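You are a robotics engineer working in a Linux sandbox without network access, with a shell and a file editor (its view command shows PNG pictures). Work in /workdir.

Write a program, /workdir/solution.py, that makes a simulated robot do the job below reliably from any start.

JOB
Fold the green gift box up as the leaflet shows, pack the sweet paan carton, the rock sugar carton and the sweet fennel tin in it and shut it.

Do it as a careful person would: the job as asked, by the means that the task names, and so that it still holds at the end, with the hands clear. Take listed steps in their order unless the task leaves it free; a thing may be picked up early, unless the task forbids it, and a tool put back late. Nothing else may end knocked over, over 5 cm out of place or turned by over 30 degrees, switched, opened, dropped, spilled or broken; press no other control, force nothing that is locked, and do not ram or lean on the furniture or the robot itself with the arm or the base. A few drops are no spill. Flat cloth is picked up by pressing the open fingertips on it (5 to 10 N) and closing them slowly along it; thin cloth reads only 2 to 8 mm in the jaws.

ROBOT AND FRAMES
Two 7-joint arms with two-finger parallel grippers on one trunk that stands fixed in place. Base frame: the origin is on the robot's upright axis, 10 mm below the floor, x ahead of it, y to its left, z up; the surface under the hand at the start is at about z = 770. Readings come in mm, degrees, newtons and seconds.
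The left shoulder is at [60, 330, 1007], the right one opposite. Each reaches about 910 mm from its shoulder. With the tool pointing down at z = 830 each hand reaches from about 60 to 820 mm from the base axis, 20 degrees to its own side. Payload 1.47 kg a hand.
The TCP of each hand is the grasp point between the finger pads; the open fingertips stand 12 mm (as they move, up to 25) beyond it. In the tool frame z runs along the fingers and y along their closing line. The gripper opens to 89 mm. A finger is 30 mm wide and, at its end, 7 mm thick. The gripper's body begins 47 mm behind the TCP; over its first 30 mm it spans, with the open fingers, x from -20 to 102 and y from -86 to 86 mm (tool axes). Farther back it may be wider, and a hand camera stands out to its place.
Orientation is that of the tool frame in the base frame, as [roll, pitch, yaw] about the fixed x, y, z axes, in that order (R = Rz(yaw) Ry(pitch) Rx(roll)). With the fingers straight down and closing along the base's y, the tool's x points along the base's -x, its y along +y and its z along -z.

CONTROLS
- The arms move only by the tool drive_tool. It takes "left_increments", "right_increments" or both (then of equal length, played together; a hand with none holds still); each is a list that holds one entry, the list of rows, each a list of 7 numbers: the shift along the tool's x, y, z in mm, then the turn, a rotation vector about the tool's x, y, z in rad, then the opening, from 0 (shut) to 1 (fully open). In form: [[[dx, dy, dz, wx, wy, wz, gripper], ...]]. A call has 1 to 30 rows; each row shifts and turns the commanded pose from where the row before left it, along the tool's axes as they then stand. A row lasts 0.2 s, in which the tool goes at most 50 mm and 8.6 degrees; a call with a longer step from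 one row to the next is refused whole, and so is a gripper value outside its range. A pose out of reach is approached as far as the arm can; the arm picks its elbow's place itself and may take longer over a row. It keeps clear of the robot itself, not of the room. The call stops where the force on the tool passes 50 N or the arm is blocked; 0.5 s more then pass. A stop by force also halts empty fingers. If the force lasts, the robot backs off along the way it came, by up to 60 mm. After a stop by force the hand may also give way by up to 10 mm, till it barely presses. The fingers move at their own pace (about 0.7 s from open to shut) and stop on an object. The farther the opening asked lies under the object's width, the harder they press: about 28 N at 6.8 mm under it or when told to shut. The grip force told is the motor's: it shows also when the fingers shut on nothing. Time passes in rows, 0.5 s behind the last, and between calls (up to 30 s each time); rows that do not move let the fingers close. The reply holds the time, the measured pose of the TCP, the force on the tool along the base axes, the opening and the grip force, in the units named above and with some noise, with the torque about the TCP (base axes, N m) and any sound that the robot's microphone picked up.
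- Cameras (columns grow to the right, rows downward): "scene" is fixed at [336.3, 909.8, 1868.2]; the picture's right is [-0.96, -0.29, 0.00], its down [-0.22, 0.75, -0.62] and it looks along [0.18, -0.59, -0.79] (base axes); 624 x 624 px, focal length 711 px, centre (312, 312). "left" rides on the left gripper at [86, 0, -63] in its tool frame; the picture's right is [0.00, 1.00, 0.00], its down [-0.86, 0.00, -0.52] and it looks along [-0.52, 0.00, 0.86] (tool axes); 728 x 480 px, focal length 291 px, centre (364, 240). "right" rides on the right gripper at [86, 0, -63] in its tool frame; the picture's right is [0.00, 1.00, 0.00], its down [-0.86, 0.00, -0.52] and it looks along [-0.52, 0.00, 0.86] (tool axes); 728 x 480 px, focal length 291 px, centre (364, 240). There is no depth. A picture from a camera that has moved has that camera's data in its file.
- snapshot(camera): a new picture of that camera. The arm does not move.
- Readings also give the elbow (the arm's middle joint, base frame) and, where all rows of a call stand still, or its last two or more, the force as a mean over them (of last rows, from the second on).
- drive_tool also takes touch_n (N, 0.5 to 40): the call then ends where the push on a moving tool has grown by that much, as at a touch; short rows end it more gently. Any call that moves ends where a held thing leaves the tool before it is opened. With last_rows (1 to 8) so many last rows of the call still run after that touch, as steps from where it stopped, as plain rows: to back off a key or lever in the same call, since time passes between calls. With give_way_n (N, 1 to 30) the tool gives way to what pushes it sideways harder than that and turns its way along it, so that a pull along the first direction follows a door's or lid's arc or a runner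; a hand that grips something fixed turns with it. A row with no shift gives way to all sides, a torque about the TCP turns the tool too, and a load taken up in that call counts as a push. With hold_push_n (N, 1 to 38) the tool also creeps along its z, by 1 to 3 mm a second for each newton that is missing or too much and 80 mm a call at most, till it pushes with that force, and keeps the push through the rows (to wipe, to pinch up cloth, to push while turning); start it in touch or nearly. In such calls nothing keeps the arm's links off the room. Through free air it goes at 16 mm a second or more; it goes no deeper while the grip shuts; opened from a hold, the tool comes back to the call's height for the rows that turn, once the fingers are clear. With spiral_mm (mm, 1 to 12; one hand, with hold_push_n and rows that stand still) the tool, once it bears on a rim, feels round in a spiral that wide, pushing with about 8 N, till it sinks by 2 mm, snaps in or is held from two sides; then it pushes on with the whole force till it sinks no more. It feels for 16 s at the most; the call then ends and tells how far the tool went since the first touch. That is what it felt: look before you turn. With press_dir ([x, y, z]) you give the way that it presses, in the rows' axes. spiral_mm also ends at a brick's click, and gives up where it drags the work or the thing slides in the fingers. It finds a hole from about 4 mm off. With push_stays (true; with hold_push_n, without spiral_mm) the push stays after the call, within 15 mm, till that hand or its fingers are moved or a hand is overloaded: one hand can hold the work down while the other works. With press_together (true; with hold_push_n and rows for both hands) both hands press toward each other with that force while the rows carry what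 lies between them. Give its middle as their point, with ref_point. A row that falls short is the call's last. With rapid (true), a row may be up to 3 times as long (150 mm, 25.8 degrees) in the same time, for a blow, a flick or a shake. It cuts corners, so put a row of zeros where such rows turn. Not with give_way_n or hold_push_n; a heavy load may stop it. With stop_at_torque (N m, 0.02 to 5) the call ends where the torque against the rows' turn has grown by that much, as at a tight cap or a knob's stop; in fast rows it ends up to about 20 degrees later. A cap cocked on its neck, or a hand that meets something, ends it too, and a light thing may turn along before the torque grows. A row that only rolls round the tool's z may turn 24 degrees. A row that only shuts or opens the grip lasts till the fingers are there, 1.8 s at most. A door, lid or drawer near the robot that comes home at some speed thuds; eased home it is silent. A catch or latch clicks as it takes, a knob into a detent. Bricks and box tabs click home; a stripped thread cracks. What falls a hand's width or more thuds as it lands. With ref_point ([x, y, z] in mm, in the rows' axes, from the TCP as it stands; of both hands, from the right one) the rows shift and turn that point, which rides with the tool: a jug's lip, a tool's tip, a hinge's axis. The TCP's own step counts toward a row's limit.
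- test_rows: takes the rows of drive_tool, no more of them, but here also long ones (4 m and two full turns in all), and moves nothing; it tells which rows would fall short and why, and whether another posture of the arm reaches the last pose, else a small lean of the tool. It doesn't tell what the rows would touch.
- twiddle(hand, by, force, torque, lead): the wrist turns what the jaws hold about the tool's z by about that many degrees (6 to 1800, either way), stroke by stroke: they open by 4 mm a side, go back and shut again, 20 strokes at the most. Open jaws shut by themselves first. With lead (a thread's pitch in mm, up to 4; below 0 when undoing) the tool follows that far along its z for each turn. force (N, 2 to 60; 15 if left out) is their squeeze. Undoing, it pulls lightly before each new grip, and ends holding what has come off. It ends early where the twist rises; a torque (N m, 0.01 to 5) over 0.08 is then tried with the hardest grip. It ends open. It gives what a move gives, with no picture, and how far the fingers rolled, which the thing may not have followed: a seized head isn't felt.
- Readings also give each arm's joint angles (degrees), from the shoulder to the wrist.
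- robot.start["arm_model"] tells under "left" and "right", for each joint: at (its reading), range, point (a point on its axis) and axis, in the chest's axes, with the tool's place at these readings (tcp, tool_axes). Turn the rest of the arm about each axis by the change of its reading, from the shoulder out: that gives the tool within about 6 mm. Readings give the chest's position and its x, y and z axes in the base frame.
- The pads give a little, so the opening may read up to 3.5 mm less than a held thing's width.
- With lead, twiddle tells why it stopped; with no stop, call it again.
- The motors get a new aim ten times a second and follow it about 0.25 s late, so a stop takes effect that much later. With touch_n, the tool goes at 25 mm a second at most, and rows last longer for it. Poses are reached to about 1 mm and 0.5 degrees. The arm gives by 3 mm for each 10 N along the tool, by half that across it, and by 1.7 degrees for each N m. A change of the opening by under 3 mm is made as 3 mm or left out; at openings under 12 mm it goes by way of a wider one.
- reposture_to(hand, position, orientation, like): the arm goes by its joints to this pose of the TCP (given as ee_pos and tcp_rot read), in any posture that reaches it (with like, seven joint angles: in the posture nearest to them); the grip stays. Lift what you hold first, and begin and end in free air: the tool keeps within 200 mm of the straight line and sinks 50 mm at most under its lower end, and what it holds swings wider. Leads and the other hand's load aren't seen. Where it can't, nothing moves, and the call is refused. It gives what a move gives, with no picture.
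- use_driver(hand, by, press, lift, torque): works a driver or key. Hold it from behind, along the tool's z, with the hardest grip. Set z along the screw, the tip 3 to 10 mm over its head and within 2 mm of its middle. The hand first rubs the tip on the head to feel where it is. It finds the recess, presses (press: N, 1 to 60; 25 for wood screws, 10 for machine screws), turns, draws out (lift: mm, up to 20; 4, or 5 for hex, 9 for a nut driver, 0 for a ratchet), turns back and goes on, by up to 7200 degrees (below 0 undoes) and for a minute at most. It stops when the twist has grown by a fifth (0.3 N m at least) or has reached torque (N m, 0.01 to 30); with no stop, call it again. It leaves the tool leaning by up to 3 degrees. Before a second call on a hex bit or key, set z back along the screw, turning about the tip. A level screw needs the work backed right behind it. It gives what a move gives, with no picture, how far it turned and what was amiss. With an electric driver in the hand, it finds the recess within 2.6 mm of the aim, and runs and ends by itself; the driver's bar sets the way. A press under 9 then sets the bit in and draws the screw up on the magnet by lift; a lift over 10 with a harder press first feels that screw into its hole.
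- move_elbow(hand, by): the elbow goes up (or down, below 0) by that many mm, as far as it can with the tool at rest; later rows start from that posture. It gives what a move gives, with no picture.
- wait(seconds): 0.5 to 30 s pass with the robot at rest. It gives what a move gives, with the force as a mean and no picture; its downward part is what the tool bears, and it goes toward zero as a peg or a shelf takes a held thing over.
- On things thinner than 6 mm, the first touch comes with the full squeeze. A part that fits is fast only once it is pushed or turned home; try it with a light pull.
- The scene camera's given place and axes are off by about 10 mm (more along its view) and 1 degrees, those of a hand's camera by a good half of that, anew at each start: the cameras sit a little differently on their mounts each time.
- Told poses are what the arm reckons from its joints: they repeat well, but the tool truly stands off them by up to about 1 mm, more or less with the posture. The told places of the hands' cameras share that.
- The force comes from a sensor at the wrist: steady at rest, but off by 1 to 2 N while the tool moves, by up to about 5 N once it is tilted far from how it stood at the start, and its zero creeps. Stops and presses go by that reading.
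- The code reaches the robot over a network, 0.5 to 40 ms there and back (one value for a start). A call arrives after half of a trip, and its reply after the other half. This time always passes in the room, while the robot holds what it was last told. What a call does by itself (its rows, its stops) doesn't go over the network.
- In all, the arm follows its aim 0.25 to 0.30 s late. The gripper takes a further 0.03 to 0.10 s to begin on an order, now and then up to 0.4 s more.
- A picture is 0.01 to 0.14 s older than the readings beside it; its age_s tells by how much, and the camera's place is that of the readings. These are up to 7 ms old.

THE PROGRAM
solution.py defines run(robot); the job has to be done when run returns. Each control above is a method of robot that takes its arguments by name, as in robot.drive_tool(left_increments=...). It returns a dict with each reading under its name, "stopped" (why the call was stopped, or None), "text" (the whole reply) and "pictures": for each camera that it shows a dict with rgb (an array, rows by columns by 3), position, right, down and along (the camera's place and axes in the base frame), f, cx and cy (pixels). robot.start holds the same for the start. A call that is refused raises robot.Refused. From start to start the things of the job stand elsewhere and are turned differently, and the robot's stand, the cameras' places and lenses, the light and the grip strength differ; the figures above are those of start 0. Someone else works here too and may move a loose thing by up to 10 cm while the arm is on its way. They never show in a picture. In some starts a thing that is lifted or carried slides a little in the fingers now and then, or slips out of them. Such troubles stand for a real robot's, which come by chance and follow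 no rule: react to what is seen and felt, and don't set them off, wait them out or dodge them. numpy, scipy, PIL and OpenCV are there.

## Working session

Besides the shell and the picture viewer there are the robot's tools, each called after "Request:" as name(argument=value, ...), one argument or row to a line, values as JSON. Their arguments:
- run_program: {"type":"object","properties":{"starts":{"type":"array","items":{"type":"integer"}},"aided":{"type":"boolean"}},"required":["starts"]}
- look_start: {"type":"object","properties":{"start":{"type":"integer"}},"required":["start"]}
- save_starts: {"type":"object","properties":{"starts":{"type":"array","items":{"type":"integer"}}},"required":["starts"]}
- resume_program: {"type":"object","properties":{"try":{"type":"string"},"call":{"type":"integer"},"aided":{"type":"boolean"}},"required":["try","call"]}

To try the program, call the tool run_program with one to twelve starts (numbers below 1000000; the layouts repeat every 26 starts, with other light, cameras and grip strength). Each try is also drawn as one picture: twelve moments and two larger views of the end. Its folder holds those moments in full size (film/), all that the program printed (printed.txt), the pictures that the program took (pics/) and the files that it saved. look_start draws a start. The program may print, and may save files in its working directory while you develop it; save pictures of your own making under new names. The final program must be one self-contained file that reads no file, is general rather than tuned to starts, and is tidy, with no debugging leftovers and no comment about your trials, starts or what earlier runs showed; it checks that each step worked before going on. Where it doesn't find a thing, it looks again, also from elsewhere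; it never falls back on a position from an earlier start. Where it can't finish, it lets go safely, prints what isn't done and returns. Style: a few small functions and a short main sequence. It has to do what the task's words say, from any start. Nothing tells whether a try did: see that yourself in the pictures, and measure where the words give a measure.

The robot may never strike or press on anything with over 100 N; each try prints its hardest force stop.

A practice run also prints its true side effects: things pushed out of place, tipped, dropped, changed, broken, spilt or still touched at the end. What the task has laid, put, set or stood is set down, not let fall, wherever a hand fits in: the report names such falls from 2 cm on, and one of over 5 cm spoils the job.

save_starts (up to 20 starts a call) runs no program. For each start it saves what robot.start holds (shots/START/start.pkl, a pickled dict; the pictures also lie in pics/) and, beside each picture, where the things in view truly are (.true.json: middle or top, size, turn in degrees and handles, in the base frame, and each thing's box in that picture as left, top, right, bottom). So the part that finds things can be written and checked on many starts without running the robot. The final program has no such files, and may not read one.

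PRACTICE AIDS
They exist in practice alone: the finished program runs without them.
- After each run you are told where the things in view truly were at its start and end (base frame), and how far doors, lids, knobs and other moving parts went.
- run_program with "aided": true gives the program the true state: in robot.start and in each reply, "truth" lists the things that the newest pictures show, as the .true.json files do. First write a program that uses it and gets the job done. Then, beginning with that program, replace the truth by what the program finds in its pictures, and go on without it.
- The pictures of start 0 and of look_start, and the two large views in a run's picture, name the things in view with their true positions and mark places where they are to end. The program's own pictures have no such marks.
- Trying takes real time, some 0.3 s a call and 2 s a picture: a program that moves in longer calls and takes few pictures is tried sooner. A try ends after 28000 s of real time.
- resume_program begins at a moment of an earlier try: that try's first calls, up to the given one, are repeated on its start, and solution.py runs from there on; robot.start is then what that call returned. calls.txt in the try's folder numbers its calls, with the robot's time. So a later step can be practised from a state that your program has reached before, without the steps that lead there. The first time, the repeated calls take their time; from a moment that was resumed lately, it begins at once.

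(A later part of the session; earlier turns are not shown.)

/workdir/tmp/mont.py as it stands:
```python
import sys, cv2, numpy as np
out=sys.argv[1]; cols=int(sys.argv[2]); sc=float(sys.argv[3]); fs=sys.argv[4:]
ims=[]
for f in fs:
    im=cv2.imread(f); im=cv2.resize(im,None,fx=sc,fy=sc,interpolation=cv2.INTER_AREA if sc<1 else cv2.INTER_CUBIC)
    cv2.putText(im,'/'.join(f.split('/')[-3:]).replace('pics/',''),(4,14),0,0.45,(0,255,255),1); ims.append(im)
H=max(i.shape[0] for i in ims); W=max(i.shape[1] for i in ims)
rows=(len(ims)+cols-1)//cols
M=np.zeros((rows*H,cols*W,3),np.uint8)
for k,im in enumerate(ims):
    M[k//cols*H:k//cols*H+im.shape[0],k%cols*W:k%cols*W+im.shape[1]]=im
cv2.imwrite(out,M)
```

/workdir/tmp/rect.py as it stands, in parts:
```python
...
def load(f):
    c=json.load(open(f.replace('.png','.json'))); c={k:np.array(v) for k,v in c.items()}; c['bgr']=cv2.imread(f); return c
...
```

```bash
cd /workdir && ls dev runs | head -120 && cat mk && tail -3 runs/043_start17/calls.txt
```

```text
dev:
arms.py
base.py
dbg.py
eye_truth.py
job.py
lib.py
t1.py
t10.py
t11.py
t12.py
t13.py
t14.py
t15.py
t16.py
t17.py
t18.py
t18_ok.py
t19.py
t2.py
t20.py
t21.py
t22.py
t22_ok.py
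t3.py
t4.py
t5.py
t6.py
t7.py
t8.py
t9.py

runs:
003_start0
004_start0
005_start9
006_start9
007_start9
008_start9
009_start9
010_start9
011_start9
012_start9
013_start9
014_start22
015_start22
016_start22
017_start22
018_start22
019_start22
020_start22
021_start17
022_start17
023_start17
024_start17
025_start17
026_start17
027_start17
028_start17
029_start17
030_start17
031_start17
032_start17
033_start17
034_start17
035_start17
036_start17
037_start17
038_start17
039_start17
040_start17
041_start17
042_start17
043_start17
#!/bin/sh
cd /workdir; cat dev/lib.py dev/arms.py dev/dbg.py dev/${2:-eye_truth}.py dev/job.py dev/$1.py > solution.py; python3 -c "import solution"
198 405.4 s snapshot
199 405.5 s snapshot
200 406.5 s wait
```

```bash
cd /workdir && cat dev/lib.py dev/dbg.py dev/eye_truth.py
```

```text
"""Folds the gift box, packs the three sweets in it and shuts it."""
from collections import namedtuple

import cv2
import numpy as np
from scipy.optimize import least_squares
from scipy.spatial.transform import Rotation

UP = np.array([0.0, 0.0, 1.0])
FULL = 88.9        # widest opening of the jaws
THICK = 5.7        # a finger's thickness at its end


class Trouble(Exception):
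    """A step didn't work and can't be put right."""


# ---------------------------------------------------------------- geometry

def vec(*values):
    return np.array(values, float)


def unit(v):
    return np.asarray(v, float) / np.linalg.norm(v)


def sin(degrees):
    return np.sin(np.radians(degrees))


def cos(degrees):
    return np.cos(np.radians(degrees))


def wrap(degrees, period=360):
    return (degrees + period / 2) % period - period / 2


def toward(azimuth):
    return vec(cos(azimuth), sin(azimuth), 0)


def azimuth_of(v):
    return np.degrees(np.arctan2(v[1], v[0]))


def turn(axis, degrees):
    return Rotation.from_rotvec(np.radians(degrees) * np.asarray(axis, float)).as_matrix()


def tool(camera, lean=0, to=0):
    """Fingers down, the camera at one azimuth, the wrist leaning to another."""
    return turn(toward(to + 90), lean) @ turn(UP, camera) @ np.diag([1.0, -1, -1])


def finger_length(opening):
    """How far the fingertips stand beyond the TCP."""
    return np.sqrt(55 ** 2 - (opening / 2 - 9) ** 2) - 29.9


class Pose(namedtuple("Pose", "place axes opening")):
    def moved(self, shift):
        return self._replace(place=self.place + shift)


def tips_at(point, axes, opening=0):
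    """The pose that puts the middle between the fingertips at a point."""
    return Pose(point - axes[:, 2] * finger_length(opening), axes, opening)


def steps(a, b, stride, swing):
    """Poses from a to b, no more than stride (mm) and swing (degrees) apart."""
    spin = Rotation.from_matrix(a.axes.T @ b.axes).as_rotvec(degrees=True)
    count = max(1, int(np.ceil(max(np.linalg.norm(b.place - a.place) / stride, np.linalg.norm(spin) / swing))))
    return [Pose(a.place + (b.place - a.place) * t, a.axes @ turn(spin, t), a.opening + (b.opening - a.opening) * t)
            for t in np.arange(1, count + 1) / count]


def row(a, b):
    spin = Rotation.from_matrix(a.axes.T @ b.axes).as_rotvec()
    return [float(v) for v in (*a.axes.T @ (b.place - a.place), *spin, np.clip(b.opening / FULL, 0, 1))]


# ---------------------------------------------------------------- the hands

class Hand:
    """One arm: keeps its commanded pose and moves it by position or by force."""

    def __init__(self, robot, name, readings):
        self.robot, self.name, self.readings = robot, name, readings
        self.side = 1 if name == "left" else -1
        self.model = {key: np.array(value, float) for key, value in readings["arm_model"][name].items()}
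        self.chest = vec(*readings["chest position"])
        self.shoulder = self.chest + self.model["point"][0]
        self.aim, self.mate = self.pose, None

    def read(self, what):
        return np.array(self.readings[f"{self.name}_{what}"], float)

    @property
    def pose(self):
        axes = Rotation.from_euler("xyz", self.read("tcp_rot"), degrees=True).as_matrix()
        return Pose(self.read("ee_pos"), axes, min(FULL, float(self.read("width"))))

    @property
    def tips(self):
        place, axes, opening = self.pose
        return place + axes[:, 2] * finger_length(opening)

    @property
    def force(self):
        return self.read("ft_force")

    def kinematics(self, joints):
        """The TCP, the tool's axes and the Jacobian at these joint angles."""
        axes, shift, points, spins = np.eye(3), self.chest, [], []
        for axis, point, change in zip(self.model["axis"], self.model["point"], joints - self.model["at"]):
            points.append(axes @ point + shift)
            spins.append(axes @ axis)
            axes = axes @ turn(unit(axis), change)
            shift = points[-1] - axes @ point
        tcp = axes @ self.model["tcp"] + shift
        return tcp, axes @ self.model["tool_axes"].T, np.hstack([np.cross(spins, tcp - points), spins]).T

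    def posture(self, pose):
        """Joint angles that reach a pose with the elbow up."""
        heading = azimuth_of(pose.place - 247 * pose.axes[:, 2] - self.shoulder)
        joints = vec(-self.side * heading, 20, 0, 100, 0, 50, self.side * wrap(azimuth_of(pose.axes[:, 0]) - heading))
        for _ in range(25):
            tcp, axes, jacobian = self.kinematics(joints)
            miss = np.r_[(pose.place - tcp) / 300, Rotation.from_matrix(pose.axes @ axes.T).as_rotvec()]
            jacobian[:3] /= 300
            jacobian[:, 2] = 0
            change = np.degrees(jacobian.T @ np.linalg.solve(jacobian @ jacobian.T + 1e-3 * np.eye(6), miss))
            joints += change * 15 / max(15, abs(change).max())
        return joints

    def give(self, force):
        """How far the command has to lead the tool for it to push with this force."""
        levers = self.kinematics(self.read("joint angles"))[2][:3] / 1000
        return levers * vec(2.13, 1.13, 0, 0.76, 0, 2.1, 0) @ levers.T @ force + 0.24 * force

    def sync(self):
        self.aim = self.pose._replace(opening=self.aim.opening)

    def go(self, *poses, stride=35, swing=8, **options):
        """Passes through the poses; tells whether it got to the last."""
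        path = [self.aim]
        for pose in poses:
            path += steps(path[-1], pose, stride, swing)
        for first in range(0, len(path) - 1, 30):
            part = path[first:first + 31]
            rows = [row(a, b) for a, b in zip(part, part[1:])]
            reply = self.robot.drive_tool(**{f"{self.name}_increments": [rows]}, **options)
            self.readings.update(reply)
            self.aim = part[-1]
            remarks(reply)  #D
            if reply["stopped"] or "out of reach" in reply["text"]:
                self.sync()
                if reply["stopped"]:
                    self.mate.sync()
                return False
        return True

    def shift(self, by, **options):
        return self.go(self.aim.moved(by), **options)

    def wait(self, seconds):
        self.readings.update(self.robot.wait(seconds=seconds))

    def reposture(self, pose):
        self.readings.update(self.robot.reposture_to(
            hand=self.name, position=pose.place.tolist(), like=self.posture(pose).tolist(),
            orientation=Rotation.from_matrix(pose.axes).as_euler("xyz", degrees=True).tolist()))
        self.sync()

    def press(self, force, tries=6):
        """Advances till the tool pushes with about this force; tells whether it does."""
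        for _ in range(tries):
            self.go(self.aim._replace(place=self.pose.place + self.give(force)), stride=4)
            if -self.force @ force > 0.72 * force @ force:
                return True
        return False

    def ease_off(self, height=80):
        """Takes the push away and rises."""
        slack = self.aim._replace(place=self.pose.place)
        self.go(slack, slack.moved(10 * UP), slack.moved(height * UP))

    def picture(self):
        return self.robot.snapshot(camera=self.name)["pictures"][self.name]


np.set_printoptions(precision=1, suppress=True, linewidth=200)
import pickle
SEEN={}
def remarks(r):
    extra=[l for l in r['text'].split('\n') if l and not l.startswith(('time_s','left_','right_','chest','left joints','right joints','stops so far')) and 'changed by as much' not in l]
    if extra: print('   !!',extra)
def tr(r,full=False):
    out=[]
    for t in r.get('truth',[]):
        if 'gift box' in t['name'] and 'inside' not in t['name']:
            n=t['name'].replace('green gift box','').strip() or 'BOX'
            n=n.replace('left ','L').replace('right ','R').replace('front ','F').replace('back ','B').replace('lid w','w').replace('lid f','f').replace('inner wall','in').replace('wall top','top')
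            v=f"{n}:{round(t['now'])}" if 'now' in t else f"{[int(x) for x in t['centre']]} y{t['yaw']:.0f} t{t.get('tilt')}"
            if full or SEEN.get(n,n+':0')!=v: out.append(v)
            SEEN[n]=v
    return ' '.join(sorted(out))
def log(tag,*hands,full=False):
    r=hands[0].readings
    print(f"{r['time_s']:.0f}s",tag,*[f"{h.name[0]}{h.tips} F{h.force}"+(f" w{h.pose.opening}" if h.pose.opening else '') for h in hands],tr(r,full))
def thing(r,n): return next((t for t in r.get('truth',[]) if t['name']==n),None)
def setup(robot):
    readings=dict(robot.start)
    for k,v in pickle.loads(bytes.fromhex(ARMS)).items(): readings.setdefault(k,v)
    hands=[Hand(robot,n,readings) for n in ('left','right')]
    hands[0].mate,hands[1].mate=hands[::-1]
    for h in hands:
        if np.linalg.norm(h.force)>2: h.aim=h.aim.moved(-h.give(h.force))
    tr(readings)
    return hands

class Box:
    def __init__(self,hand,z):
        self.r=hand.readings; self.z=z; self.locate()
    def locate(self,*a):
        t=thing(self.r,'green gift box')
        if t: self.centre=vec(*t['centre'][:2],self.z); self.yaw=t['yaw']
    def point(self,x,y,z=0):
        return self.centre+turn(UP,self.yaw)@vec(x,y,z)
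```

```bash
cd /workdir && cat dev/job.py dev/t21.py dev/t22_ok.py
```

```text
# ---------------------------------------------------------------- folding

class Crease:
    """A level crease, the way its flap points, and poses of a hand that works across it."""

    def __init__(self, middle, azimuth, camera=15, tilt=0):
        self.middle, self.azimuth, self.out = middle + 15 * abs(sin(tilt)) * UP, azimuth, toward(azimuth)
        self.camera = camera + wrap(azimuth + 90 - camera, 180)
        self.tilted = turn(toward(self.camera + 90), tilt)

    def jaws(self, out, up, lean, opening=0):
        return tips_at(self.middle + out * self.out + up * UP, self.tilted @ tool(self.camera, lean, self.azimuth), opening)

    def pusher(self, out, up, lean):
        """Shut fingers with their leading edge at this place."""
        return self.jaws(out + THICK * cos(lean), up - THICK * sin(lean), lean)

    def under(self, angle, radius, lean):
        """The pusher on the outer face of the flap when that stands at this angle."""
        return self.pusher(radius * cos(angle) + 1.5 * sin(angle), 1.5 + radius * sin(angle) - 1.5 * cos(angle), lean)

    def sweep(self, first, last, radius, lean):
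        return [self.under(a, radius, lean) for a in np.linspace(first, last, int(abs(last - first) / 9) + 2)]


def stand_by(hand, spot):
    pose = tips_at(vec(470, spot[1] + 190 * hand.side, spot[2] + 210), tool(15))
    hand.go(pose)
    if abs(hand.posture(pose) - hand.read("joint angles")).max() > 25:
        print('reposture', hand.read("joint angles"))  #D
        hand.reposture(pose)


def pin(hand, point, axes, against=vec(0, 0, 0)):
    """Holds the card down on the table with shut fingers."""
    over = tips_at(point + (15 * abs(axes[2, 0]) + THICK * abs(axes[2, 1]) + 3) * UP, axes)
    hand.go(over.moved(90 * UP), over.moved(12 * UP), over.moved(6 * UP), over.moved(2 * UP))
    if not (hand.press(-8 * UP) and hand.press(-26 * UP + 6 * against)):
        raise Trouble("the card can't be held down")
    log('pin', hand)  #D


def meet_edge(hand, crease, length):
    """Slides a fingertip along the table till it pushes on the cut edge of a flat flap."""
    hand.go(crease.pusher(length + 6, 80, -3), crease.pusher(length + 6, 7, -3))
    hand.sync()
    hand.go(crease.pusher(length + 6, 0.5, -3), stride=4)
    hand.press(-5 * UP)
    level = hand.tips[2]
    for step in (11, 3, 3, 3, 3):
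        hand.shift(-step * crease.out, stride=2.5)
        if hand.tips[2] > level + 1.5:
            break
        if hand.force @ crease.out > 10:
            crease.middle = crease.middle + hand.pose.place - crease.pusher(length, 0, -3).place
            return True
    log('no edge', hand)  #D
    hand.ease_off(20)
    return False


def pry_up(hand, crease, length):
    """Bends a flat flap up by friction on its edge, so that a finger fits under it."""
    if not meet_edge(hand, crease, length):
        return False
    log('edge', hand)  #D
    path = []
    for angle in np.linspace(0, 42, 13):
        along = crease.out * cos(angle) + UP * sin(angle)
        across = UP * cos(angle) - crease.out * sin(angle)
        lead = hand.give(-14 * along + 3.5 * min(1, angle / 12) * across)
        path.append(crease.under(angle, length, 0.4 * angle - 3).moved(lead))
    hand.go(*path)
    log('pried', hand)  #D
    held = np.linalg.norm(hand.force) > 4
    hand.go(crease.under(38, length + 3, 15), crease.under(22, length + 5, 20), crease.pusher(length + 4, 6, 25), stride=8)
    return held


def fold_over(hand, crease, length, angle, dwell):
    """Folds a flat flap over to this angle and lets it spring back."""
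    if not any(pry_up(hand, crease, length) for _ in range(3)):
        raise Trouble("a flap doesn't come up")
    radius = length - 10
    hand.go(crease.pusher(length - 6, 6, 25), *crease.sweep(15, angle, radius, 28), stride=7)
    hand.wait(dwell)
    log('over', hand)  #D
    hand.go(*crease.sweep(angle, 100, radius, 28)[::2], crease.pusher(25, 45, 28), crease.pusher(40, 80, 20))


def fold_ear(hand, crease, end):
    """Sweeps the ear at one end (+1 or -1) of a raised side inward and pinches it against the side."""
    along = end * toward(crease.azimuth + 90)

    def pose(beyond, inside, opening=0, height=15):
        return crease.jaws(height * sin(7) - inside, height + inside * sin(7), 7, opening).moved((68.2 + beyond) * along)

    hand.go(pose(50, -35, 0, 90), pose(50, -35), pose(50, -15), pose(38, 10), pose(18, 24), stride=20)
    log('swept', hand)  #D
    hand.go(*[pose(18, 9, 36)] * 4, pose(-25, 9, 36), pose(-25, 4, 12), stride=10)
    hand.wait(1)
    log('ear', hand)  #D
    hand.go(*[pose(-25, 9, 36)] * 3, pose(22, 9, 36), pose(22, 9, 36, 90), stride=20)
    log('left', hand)  #D


def fold_side(box, worker, holder, azimuth):
    out = toward(azimuth)
    crease = Crease(box.centre + 81.5 * out, azimuth)
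    pin(holder, box.centre - 30 * out, tool(crease.camera, 12, azimuth + 180), out)
    fold_over(worker, crease, 49, 158, 4)
    fold_ear(worker, crease, 1)
    fold_ear(worker, crease, -1)
    stand_by(worker, box.centre)
    holder.ease_off()
    stand_by(holder, box.centre)


def on_inner_wall(front, inner, radius):
    """A point on the inner wall's face, from the front crease, at these angles of the two walls."""
    top, end = front + min(inner / 4, 20), front + inner
    return (49.1 * cos(front) + 6.7 * cos(top) + radius * cos(end) + 1.5 * sin(end),
            49.1 * sin(front) + 6.7 * sin(top) + radius * sin(end) - 1.5 * cos(end) + 1.5)

def on_front_wall(centre,yaw,tipped=0,opening=0,h=20):
    c=Crease(centre+71.5*toward(yaw+90),yaw-90,yaw)
    return c.jaws(139.7*cos(tipped)-h*sin(tipped),1.5+139.7*sin(tipped)+h*cos(tipped),-tipped,opening)
def run(robot):
    left,right=setup(robot); box=Box(left,752.0)
    W=vec(501,261,box.z); T=W-187*toward(150); box.centre=T; box.yaw=60
    c=Crease(box.point(0,253.7),150)
    left.go(c.pusher(34,6,25),*c.sweep(15,95,30,28),stride=7); log('flap',left); left.go(*c.sweep(95,40,30,28),c.pusher(45,80,20)); log('rest',left)
    stand_by(left,W); right.ease_off(); stand_by(right,W)
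    pin(left,box.point(25,185),tool(-30,12,60),toward(-120))
    fold_over(right,Crease(box.point(-77,200),-120),40,168,2); log('wing',right)
    stand_by(right,W-vec(0,150,0)); left.ease_off(130)
    left.go(on_front_wall(T,60,41,45,85).moved(40*UP),on_front_wall(T,60,41,45,85),on_front_wall(T,60,41,45)); left.go(*[on_front_wall(T,60,41)]*4); log('grip',left)
    P=vec(500,170,box.z)
    left.go(*[on_front_wall(T+(P-T)*t,60-50*t,41*(1-t)) for t in np.linspace(0,1,14)]); log('down',left)
    left.go(*[on_front_wall(P,10,0,40)]*3); left.go(on_front_wall(P,10,0,40,220)); log('free',left); stand_by(left,P+vec(0,100,0)); box.locate()
    for name,(x,y),dyaw,w,(px,py) in (('sweet paan carton',(587,-141),0,46,(-36,2)),('rock sugar carton',(525,-85),90,58,(28,31)),('sweet fennel tin',(476,-182),0,54,(28,-21))):
        ax=tool(15+wrap(-122+dyaw-15,180)); p=vec(x,y,760+9)
        right.go(tips_at(p+120*UP,ax,w+22),tips_at(p+20*UP,ax,w+22),tips_at(p,ax,w+22))
        right.go(tips_at(p,ax,w+6),*[tips_at(p,ax,w-3)]*3); log('grip %.1f'%right.read('grip_force'),right)
        ax2=tool(box.yaw+90); q=box.point(px,py,3+9)
        right.go(tips_at(p+110*UP,ax,w-3),tips_at(q+110*UP,ax2,w-3)); pass
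        right.go(tips_at(q+12*UP,ax2,w-3)); right.go(tips_at(q-0*UP,ax2,w-3),stride=2,touch_n=3); log('set',right)
        h=right.tips; right.go(*[tips_at(h,ax2,w+6)]*3); right.shift(110*UP); print(thing(right.readings,name))
    stand_by(right,box.centre); right.picture(); left.picture(); left.wait(.5); log('end',left,full=True)
def run(robot):
    left,right=setup(robot); box=Box(left,752.0)
    b=Crease(box.point(0,71.5),box.yaw+90)
    ax=tool(box.yaw-90,25,box.yaw-90); at=lambda y,z: tips_at(box.point(0,y,z),ax)
    right.go(at(-73,110),at(-73,58)); right.go(at(-73,53),stride=3); right.press(-7*UP); log('hold',right)
    def lid(back,a,r=118,lean=35):
        e=back+a
        return b.pusher(49.1*cos(back)+r*cos(e)+1.5*sin(e),1.5+49.1*sin(back)+r*sin(e)-1.5*cos(e),lean)
    def corner(back): return lid(back,0,135).moved(15*lid(0,0,0).axes[:,2])
    left.go(corner(27).moved(90*UP),corner(27),corner(38),corner(46),corner(54),*[lid(a,0) for a in (62,70,78,86)],*[lid(90,a) for a in range(4,53,8)],stride=20); log('up',left,right)
    right.go(at(-73,57),at(-92,62)); left.go(lid(90,62),lid(90,71),stride=8); log(71,left,right)
    right.go(at(-70,62),stride=6); log('tuck',left,right); right.picture()
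    left.go(lid(90,78),stride=4); log(78,left,right)
    right.go(at(-95,62),at(-120,130)); log('away',left,right)
    for a in (84,88,90):
        left.go(lid(90,a),stride=4); log(a,left)
    for F in (4,8,15):
        left.press(-F*UP); log(F,left)
    left.ease_off(); log('off',left); left.wait(10); right.picture(); left.picture(); log('end',left,full=True)
```

```bash
cd /workdir && cat runs/042_start17/printed.txt | cut -c1-260; echo ----; tail -12 runs/043_start17/printed.txt | cut -c1-400; cat dev/t15.py dev/t18_ok.py dev/t20.py; ls runs/042_start17 runs/042_start17/pics
```

```text
411s hold r[510.1  94.8 801.3] F[-0.2  1.1  5.9] LBear:91 RBear:90 Rside:90
418s up l[500.8 154.4 874. ] F[-1.1  0.6 -0.1] r[510.2  94.1 800.7] F[-0.3  0.2  6. ] Bwall:90 lid:51
421s 71 l[504.1 135.7 839.8] F[-0.8  0.4  0. ] r[513.6  78.  812.9] F[-0.4  0.3 -1.2] lid:72
423s tuck l[504.2 136.  840.3] F[-0.7  0.6  0.7] r[510.3  99.3 813.5] F[ 0.6 -1.1 -1.3] flap:104 lid:71
424s 78 l[504.7 132.6 827.1] F[-2.1  1.8  2.5] r[510.5  97.7 812.3] F[ 0.4 -2.3 -1.1] flap:108 lid:78
426s away l[504.8 131.9 825.5] F[-0.9 -0.1  0. ] r[518.9  50.4 882.6] F[-0.2  0.4 -1.3] flap:97 lid:79
427s 84 l[505.1 129.3 814.1] F[-0.5  0.1 -0.3] flap:94 lid:86
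428s 88 l[505.4 129.4 805.2] F[-0.8 -0.4  0. ] flap:90 lid:90
429s 90 l[505.6 129.4 801.5] F[-0.9 -0.1  0.3] flap:88 lid:92
434s 4 l[505.2 129.9 800.9] F[-0.1 -0.9  2.7] flap:87 lid:93
436s 8 l[505.1 130.  800.2] F[-0.4 -1.   7.2] 
437s 15 l[505.1 130.1 800.1] F[-1.8 -1.4 14.5] 
438s off l[504.8 131.  880.4] F[-0.6  0.  -0.4] Bwall:82 Lwing:93 [498, 171, 754] y10 t0 lid:62
449s end l[504.5 130.5 880.1] F[-0.7 -0.1 -0.4] Bwall:82 Fwall:89 LFear:90 Lside:90 Lwing:93 Rside:90 Rwing:90 [498, 171, 754] y10 t0 flap:87 in:92 lid:62 top:87
----
346s down l[512.2 103.8 772.5] F[-1.2  0.1  2.8] w9.6 Bwall:39 [498, 171, 754] y10 t0
349s free l[511.7 102.4 972.4] F[-0.4 -0.1 -0.2] w40.4 Fwall:89 top:87
357s grip 6.4 r[ 588.8 -140.   770. ] F[-0.2  0.3 -1. ] w45.6 
364s set r[462.2 167.4 765.3] F[-0.2  0.2 -1. ] w45.6 
{'name': 'sweet paan carton', 'centre': [463.0, 166.0, 766.0], 'size': [90.0, 46.0, 21.0], 'yaw': -80.0, 'tilt': 0, 'foot_top_z': [755.0, 776.0]}
374s grip 5.6 r[525.8 -84.2 769.2] F[-0.3  0.1 -1.2] w57.6 
383s set r[520.9 207.7 768.1] F[ 0.1  0.3 -0.4] w57.6 [498, 170, 754] y10 t0
None
391s grip 17.3 r[ 474.  -182.4  767.6] F[-0.2  0.1 -1. ] w53.2 
400s set r[528.6 155.1 762.8] F[-0.1  0.2 -1.1] w53.2 
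{'name': 'sweet fennel tin', 'centre': [528.0, 156.0, 765.0], 'size': [54.0, 54.0, 20.0], 'yaw': -80.0, 'tilt': 0, 'foot_top_z': [755.0, 775.0]}
406s end l[471.3 459.3 962.4] F[-0.3 -0.2 -0.5] Bwall:39 Fwall:89 LFear:90 Lside:90 Lwing:91 Rwing:90 [498, 170, 754] y10 t0 flap:45 in:92 lid:0 top:87
def run(robot):
    left,right=setup(robot); box=Box(left,thing(robot.start,'green gift box')['centre'][2]-1.3)
    for h in (left,right): h.reposture(tips_at(vec(470,box.centre[1]+190*h.side,box.z+200),tool(15)))
    pin(left,box.centre,tool(15)); left.press(-12*UP); left.shift((vec(490,190,box.z)-box.centre)*1.12,stride=6); left.ease_off(); stand_by(left,box.centre); box.locate()
    fold_side(box,left,right,box.yaw); box.locate()
    def grip(C,yaw,w,up=0):
        c=Crease(C+81.5*toward(yaw),yaw); return c.jaws((22+up)*cos(85),1.5+(22+up)*sin(85),5,w)
    left.go(grip(box.centre,box.yaw,40,70),grip(box.centre,box.yaw,40)); left.go(grip(box.centre,box.yaw,0),*[grip(box.centre,box.yaw,0)]*3); log('grip',left)
    T=vec(490,200,box.z)
    left.go(grip(T,105,0),swing=4); log('turned',left); left.go(*[grip(T,105,40)]*3); left.go(grip(T,105,40,70)); log('free',left); stand_by(left,T); box.locate()
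    fold_side(box,right,left,box.yaw+180); box.locate()
    az=box.yaw-90; out=toward(az)
    pin(right,box.point(-10,15),tool(box.yaw-90,30,box.yaw+160),out); box.locate()
    c=Crease(box.point(0,-121),az,90); print(pry_up(left,c,52.5)); log('rest',left)
    c.middle=c.middle-49.5*out
    left.go(c.pusher(95,6,25),*[c.pusher(*on_inner_wall(0,a,35),25) for a in np.linspace(15,85,8)],stride=7); log('L',left)
    for A in (30,50,70,87):
        left.go(*[c.pusher(*on_inner_wall(a,85,35),25-a/4) for a in np.linspace(A-15,A,3)],stride=8); log(A,left)
    left.picture(); print(c.middle,c.azimuth); log('end',left,full=True)
def run(robot):
    left,right=setup(robot); box=Box(left,752.0)
    az=box.yaw-90; out=toward(az)
    c=Crease(box.point(0,-71.5),az,90)
    left.go(c.pusher(95,6,25),*[c.pusher(*on_inner_wall(0,a,35),25) for a in np.linspace(15,50,4)],stride=7)
    c=Crease(box.point(20,-71.5),az,90,15)
    left.go(*[c.pusher(*on_inner_wall(0,a,35),25) for a in (65,75,85)],stride=7); log('L',left)
    left.go(*[c.pusher(*on_inner_wall(a,85,35),25-a*.29) for a in np.linspace(8,87,10)],stride=8); log('up',left)
    def straddle(inner,outer,z): return c.jaws((inner+outer)/2,z,0,outer-inner)
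    left.go(*[straddle(*p) for p in ((-26,16,64),(-31,16,54),(-31,12,46),(-28,10,38),(-22,8,29))],stride=3); log('rolled',left,right)
    left.go(straddle(-22,8,13),stride=3); log('deep',left,right)
    left.go(straddle(-14,1,13),*[straddle(-5,-5,13)]*4,stride=3); log('shut',left,right)
    right.ease_off(70)
    ax=tool(box.yaw-90,30,box.yaw+175)
    right.go(tips_at(box.point(-50,20,80),ax),tips_at(box.point(-50,-66,75),ax),tips_at(box.point(-50,-66,59),ax)); log('over',left,right)
    left.go(*[left.aim._replace(opening=13)]*2); log('13',left); print(left.read('grip_force'))
    left.go(*[left.aim._replace(opening=9.3)]*2); log('9',left); print(left.read('grip_force'))
    for f in (8,18,28):
        right.press(-f*UP-f/7*out); log(f,left,right)
    right.wait(2); log('w',left,right)
    right.press(-36*UP-5*out); log(36,left,right)
    left.go(*[left.aim._replace(opening=0)]*2); log('0',left); print(left.read('grip_force'))
    right.ease_off(40); log('off',left,right)
    left.go(*[straddle(-16,8,12)]*3); log('open',left)
    left.picture(); right.picture()
def on_front_wall(centre,yaw,tipped=0,opening=0,h=20):
    c=Crease(centre+71.5*toward(yaw+90),yaw-90,yaw)
    return c.jaws(139.7*cos(tipped)-h*sin(tipped),1.5+139.7*sin(tipped)+h*cos(tipped),-tipped,opening)
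def run(robot):
    left,right=setup(robot); box=Box(left,752.0)
    stand_by(right,box.centre-vec(0,100,0))
    left.go(on_front_wall(box.centre,box.yaw,0,30),*[on_front_wall(box.centre,box.yaw)]*3); log('grip',left)
    W=vec(500,260,box.z); T=W-187*toward(150)
    left.go(on_front_wall(T,60),stride=15,swing=4); log('moved',left)
    left.go(*[on_front_wall(T,60,t) for t in np.linspace(0,90,16)]); log('tipped',left); print(left.read('joint angles'))
    left.wait(6); log('w',left)
    for t in (70,55,47):
        left.go(on_front_wall(T,60,t+7),on_front_wall(T,60,t),swing=5); log(t,left)
    left.go(*[on_front_wall(T,60,47,40)]*3); log('open',left)
    left.go(on_front_wall(T,60,47,40,75)); log('out',left); left.shift(60*UP)
    stand_by(left,W); left.picture(); left.wait(.5); print(thing(left.readings,'green gift box lid')); log('free',left,full=True)
    box.centre=T; box.yaw=60
    pin(right,box.point(-25,175),tool(-30,25,-105),toward(105))
    print(thing(left.readings,'green gift box lid'))
    fold_over(left,Crease(box.point(77,200),60),40,164,2); log('wing',left)
    stand_by(left,W)
    fold_over(left,Crease(box.point(0,253.7),150),40,160,1); log('flap',left)
    stand_by(left,W); right.ease_off(); stand_by(right,W)
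    pin(left,box.point(25,185),tool(-30,12,60),toward(-120))
    fold_over(right,Crease(box.point(-77,200),-120),40,164,2); log('wing',right)
    stand_by(right,W); left.ease_off(); stand_by(left,W); left.picture(); right.picture(); left.wait(.5); log('end',left,full=True)
runs/042_start17:
calls.txt
film
film.png
pics
printed.txt
solution.py

runs/042_start17/pics:
259_right.json
259_right.png
279_right.json
279_right.png
280_left.json
280_left.png
```

```bash
cd /workdir && python3 -c "
import json
for t in json.load(open('shots/17/pics/000_scene.true.json'))['things']: print(t)
" | cut -c1-420; python3 tmp/mont.py tmp/m.png 2 0.8 runs/042_start17/pics/259_right.png runs/042_start17/pics/279_right.png runs/042_start17/pics/280_left.png runs/043_start17/pics/*right.png
```

```text
{'name': 'green gift box', 'centre': [563.0, 159.0, 754.0], 'size': [163.0, 143.0, 3.0], 'yaw': 75.0, 'tilt': 0, 'foot_top_z': [752.0, 755.0], 'box': [282, 345, 400, 440]}
{'name': 'sweet paan carton', 'centre': [587.0, -141.0, 771.0], 'size': [90.0, 46.0, 21.0], 'yaw': -122.0, 'tilt': 0, 'foot_top_z': [760.0, 781.0], 'box': [328, 258, 372, 293]}
{'name': 'green gift box inside', 'top': [561.0, 159.0, 755.0], 'size': [136.0, 106.0], 'yaw': 75.0}
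{'name': 'rock sugar carton', 'centre': [525.0, -85.0, 770.0], 'size': [58.0, 42.0, 20.0], 'yaw': -122.0, 'tilt': 0, 'foot_top_z': [760.0, 780.0], 'box': [360, 280, 395, 309]}
{'name': 'sweet fennel tin', 'centre': [476.0, -182.0, 770.0], 'size': [54.0, 54.0, 20.0], 'yaw': -122.0, 'tilt': 0, 'foot_top_z': [760.0, 780.0], 'box': [392, 258, 418, 280]}
{'name': 'sweets board', 'centre': [534.0, -150.0, 756.0], 'size': [200.0, 160.0, 8.0], 'yaw': -122.0, 'tilt': 0, 'foot_top_z': [752.0, 760.0], 'box': [315, 246, 434, 321]}
{'name': 'green gift box back wall', 'centre': [469.0, 183.0, 754.0], 'moves': 'turns', 'axis': [0.25, 0.97, 0.0], 'pivot': [493.0, 177.0, 754.0], 'now': -0.0, 'shut_open': [90.0, 0.0], 'box': [367, 369, 428, 452]}
{'name': 'green gift box lid', 'centre': [381.0, 206.0, 754.0], 'moves': 'turns', 'axis': [0.25, 0.97, 0.0], 'pivot': [446.0, 189.0, 754.0], 'now': -0.0, 'shut_open': [90.0, 0.0], 'box': [400, 379, 509, 482]}
{'name': 'green gift box left side', 'centre': [536.0, 56.0, 754.0], 'moves': 'turns', 'axis': [-0.97, 0.25, 0.0], 'pivot': [542.0, 80.0, 754.0], 'now': -0.0, 'shut_open': [90.0, 0.0], 'box': [325, 329, 407, 368]}
{'name': 'green gift box left back ear', 'centre': [443.0, 80.0, 754.0], 'handles': [[425.0, 95.0, 754.0]], 'moves': 'turns', 'axis': [0.25, 0.97, 0.0], 'pivot': [470.0, 73.0, 754.0], 'now': 0.0, 'shut_open': [90.0, 0.0], 'box': [398, 351, 436, 377]}
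{'name': 'green gift box left lid wing', 'centre': [354.0, 114.0, 754.0], 'handles': [[340.0, 103.0, 754.0]], 'moves': 'turns', 'axis': [-0.97, 0.25, 0.0], 'pivot': [362.0, 132.0, 754.0], 'now': 0.0, 'shut_open': [90.0, 0.0], 'box': [431, 372, 504, 402]}
{'name': 'green gift box right lid wing', 'centre': [403.0, 299.0, 754.0], 'handles': [[395.0, 316.0, 754.0]], 'moves': 'turns', 'axis': [0.97, -0.25, 0.0], 'pivot': [401.0, 281.0, 754.0], 'now': 0.0, 'shut_open': [90.0, 0.0], 'box': [403, 450, 486, 499]}
{'name': 'green gift box right back ear', 'centre': [497.0, 285.0, 754.0], 'handles': [[475.0, 287.0, 754.0]], 'moves': 'turns', 'axis': [0.25, 0.97, 0.0], 'pivot': [524.0, 279.0, 754.0], 'now': 0.0, 'shut_open': [90.0, 0.0], 'box': [354, 440, 400, 473]}
{'name': 'green gift box lid flap', 'centre': [298.0, 228.0, 754.0], 'handles': [[285.0, 231.0, 754.0]], 'moves': 'turns', 'axis': [0.25, 0.97, 0.0], 'pivot': [317.0, 223.0, 754.0], 'now': -0.0, 'shut_open': [90.0, 0.0], 'box': [491, 406, 534, 482]}
{'name': 'green gift box left front ear', 'centre': [630.0, 31.0, 754.0], 'handles': [[655.0, 35.0, 754.0]], 'moves': 'turns', 'axis': [-0.25, -0.97, 0.0], 'pivot': [602.0, 38.0, 754.0], 'now': -0.0, 'shut_open': [90.0, 0.0], 'box': [296, 324, 334, 345]}
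{'name': 'green gift box right side', 'centre': [589.0, 261.0, 754.0], 'moves': 'turns', 'axis': [0.97, -0.25, 0.0], 'pivot': [583.0, 238.0, 754.0], 'now': -0.0, 'shut_open': [90.0, 0.0], 'box': [269, 410, 365, 465]}
```

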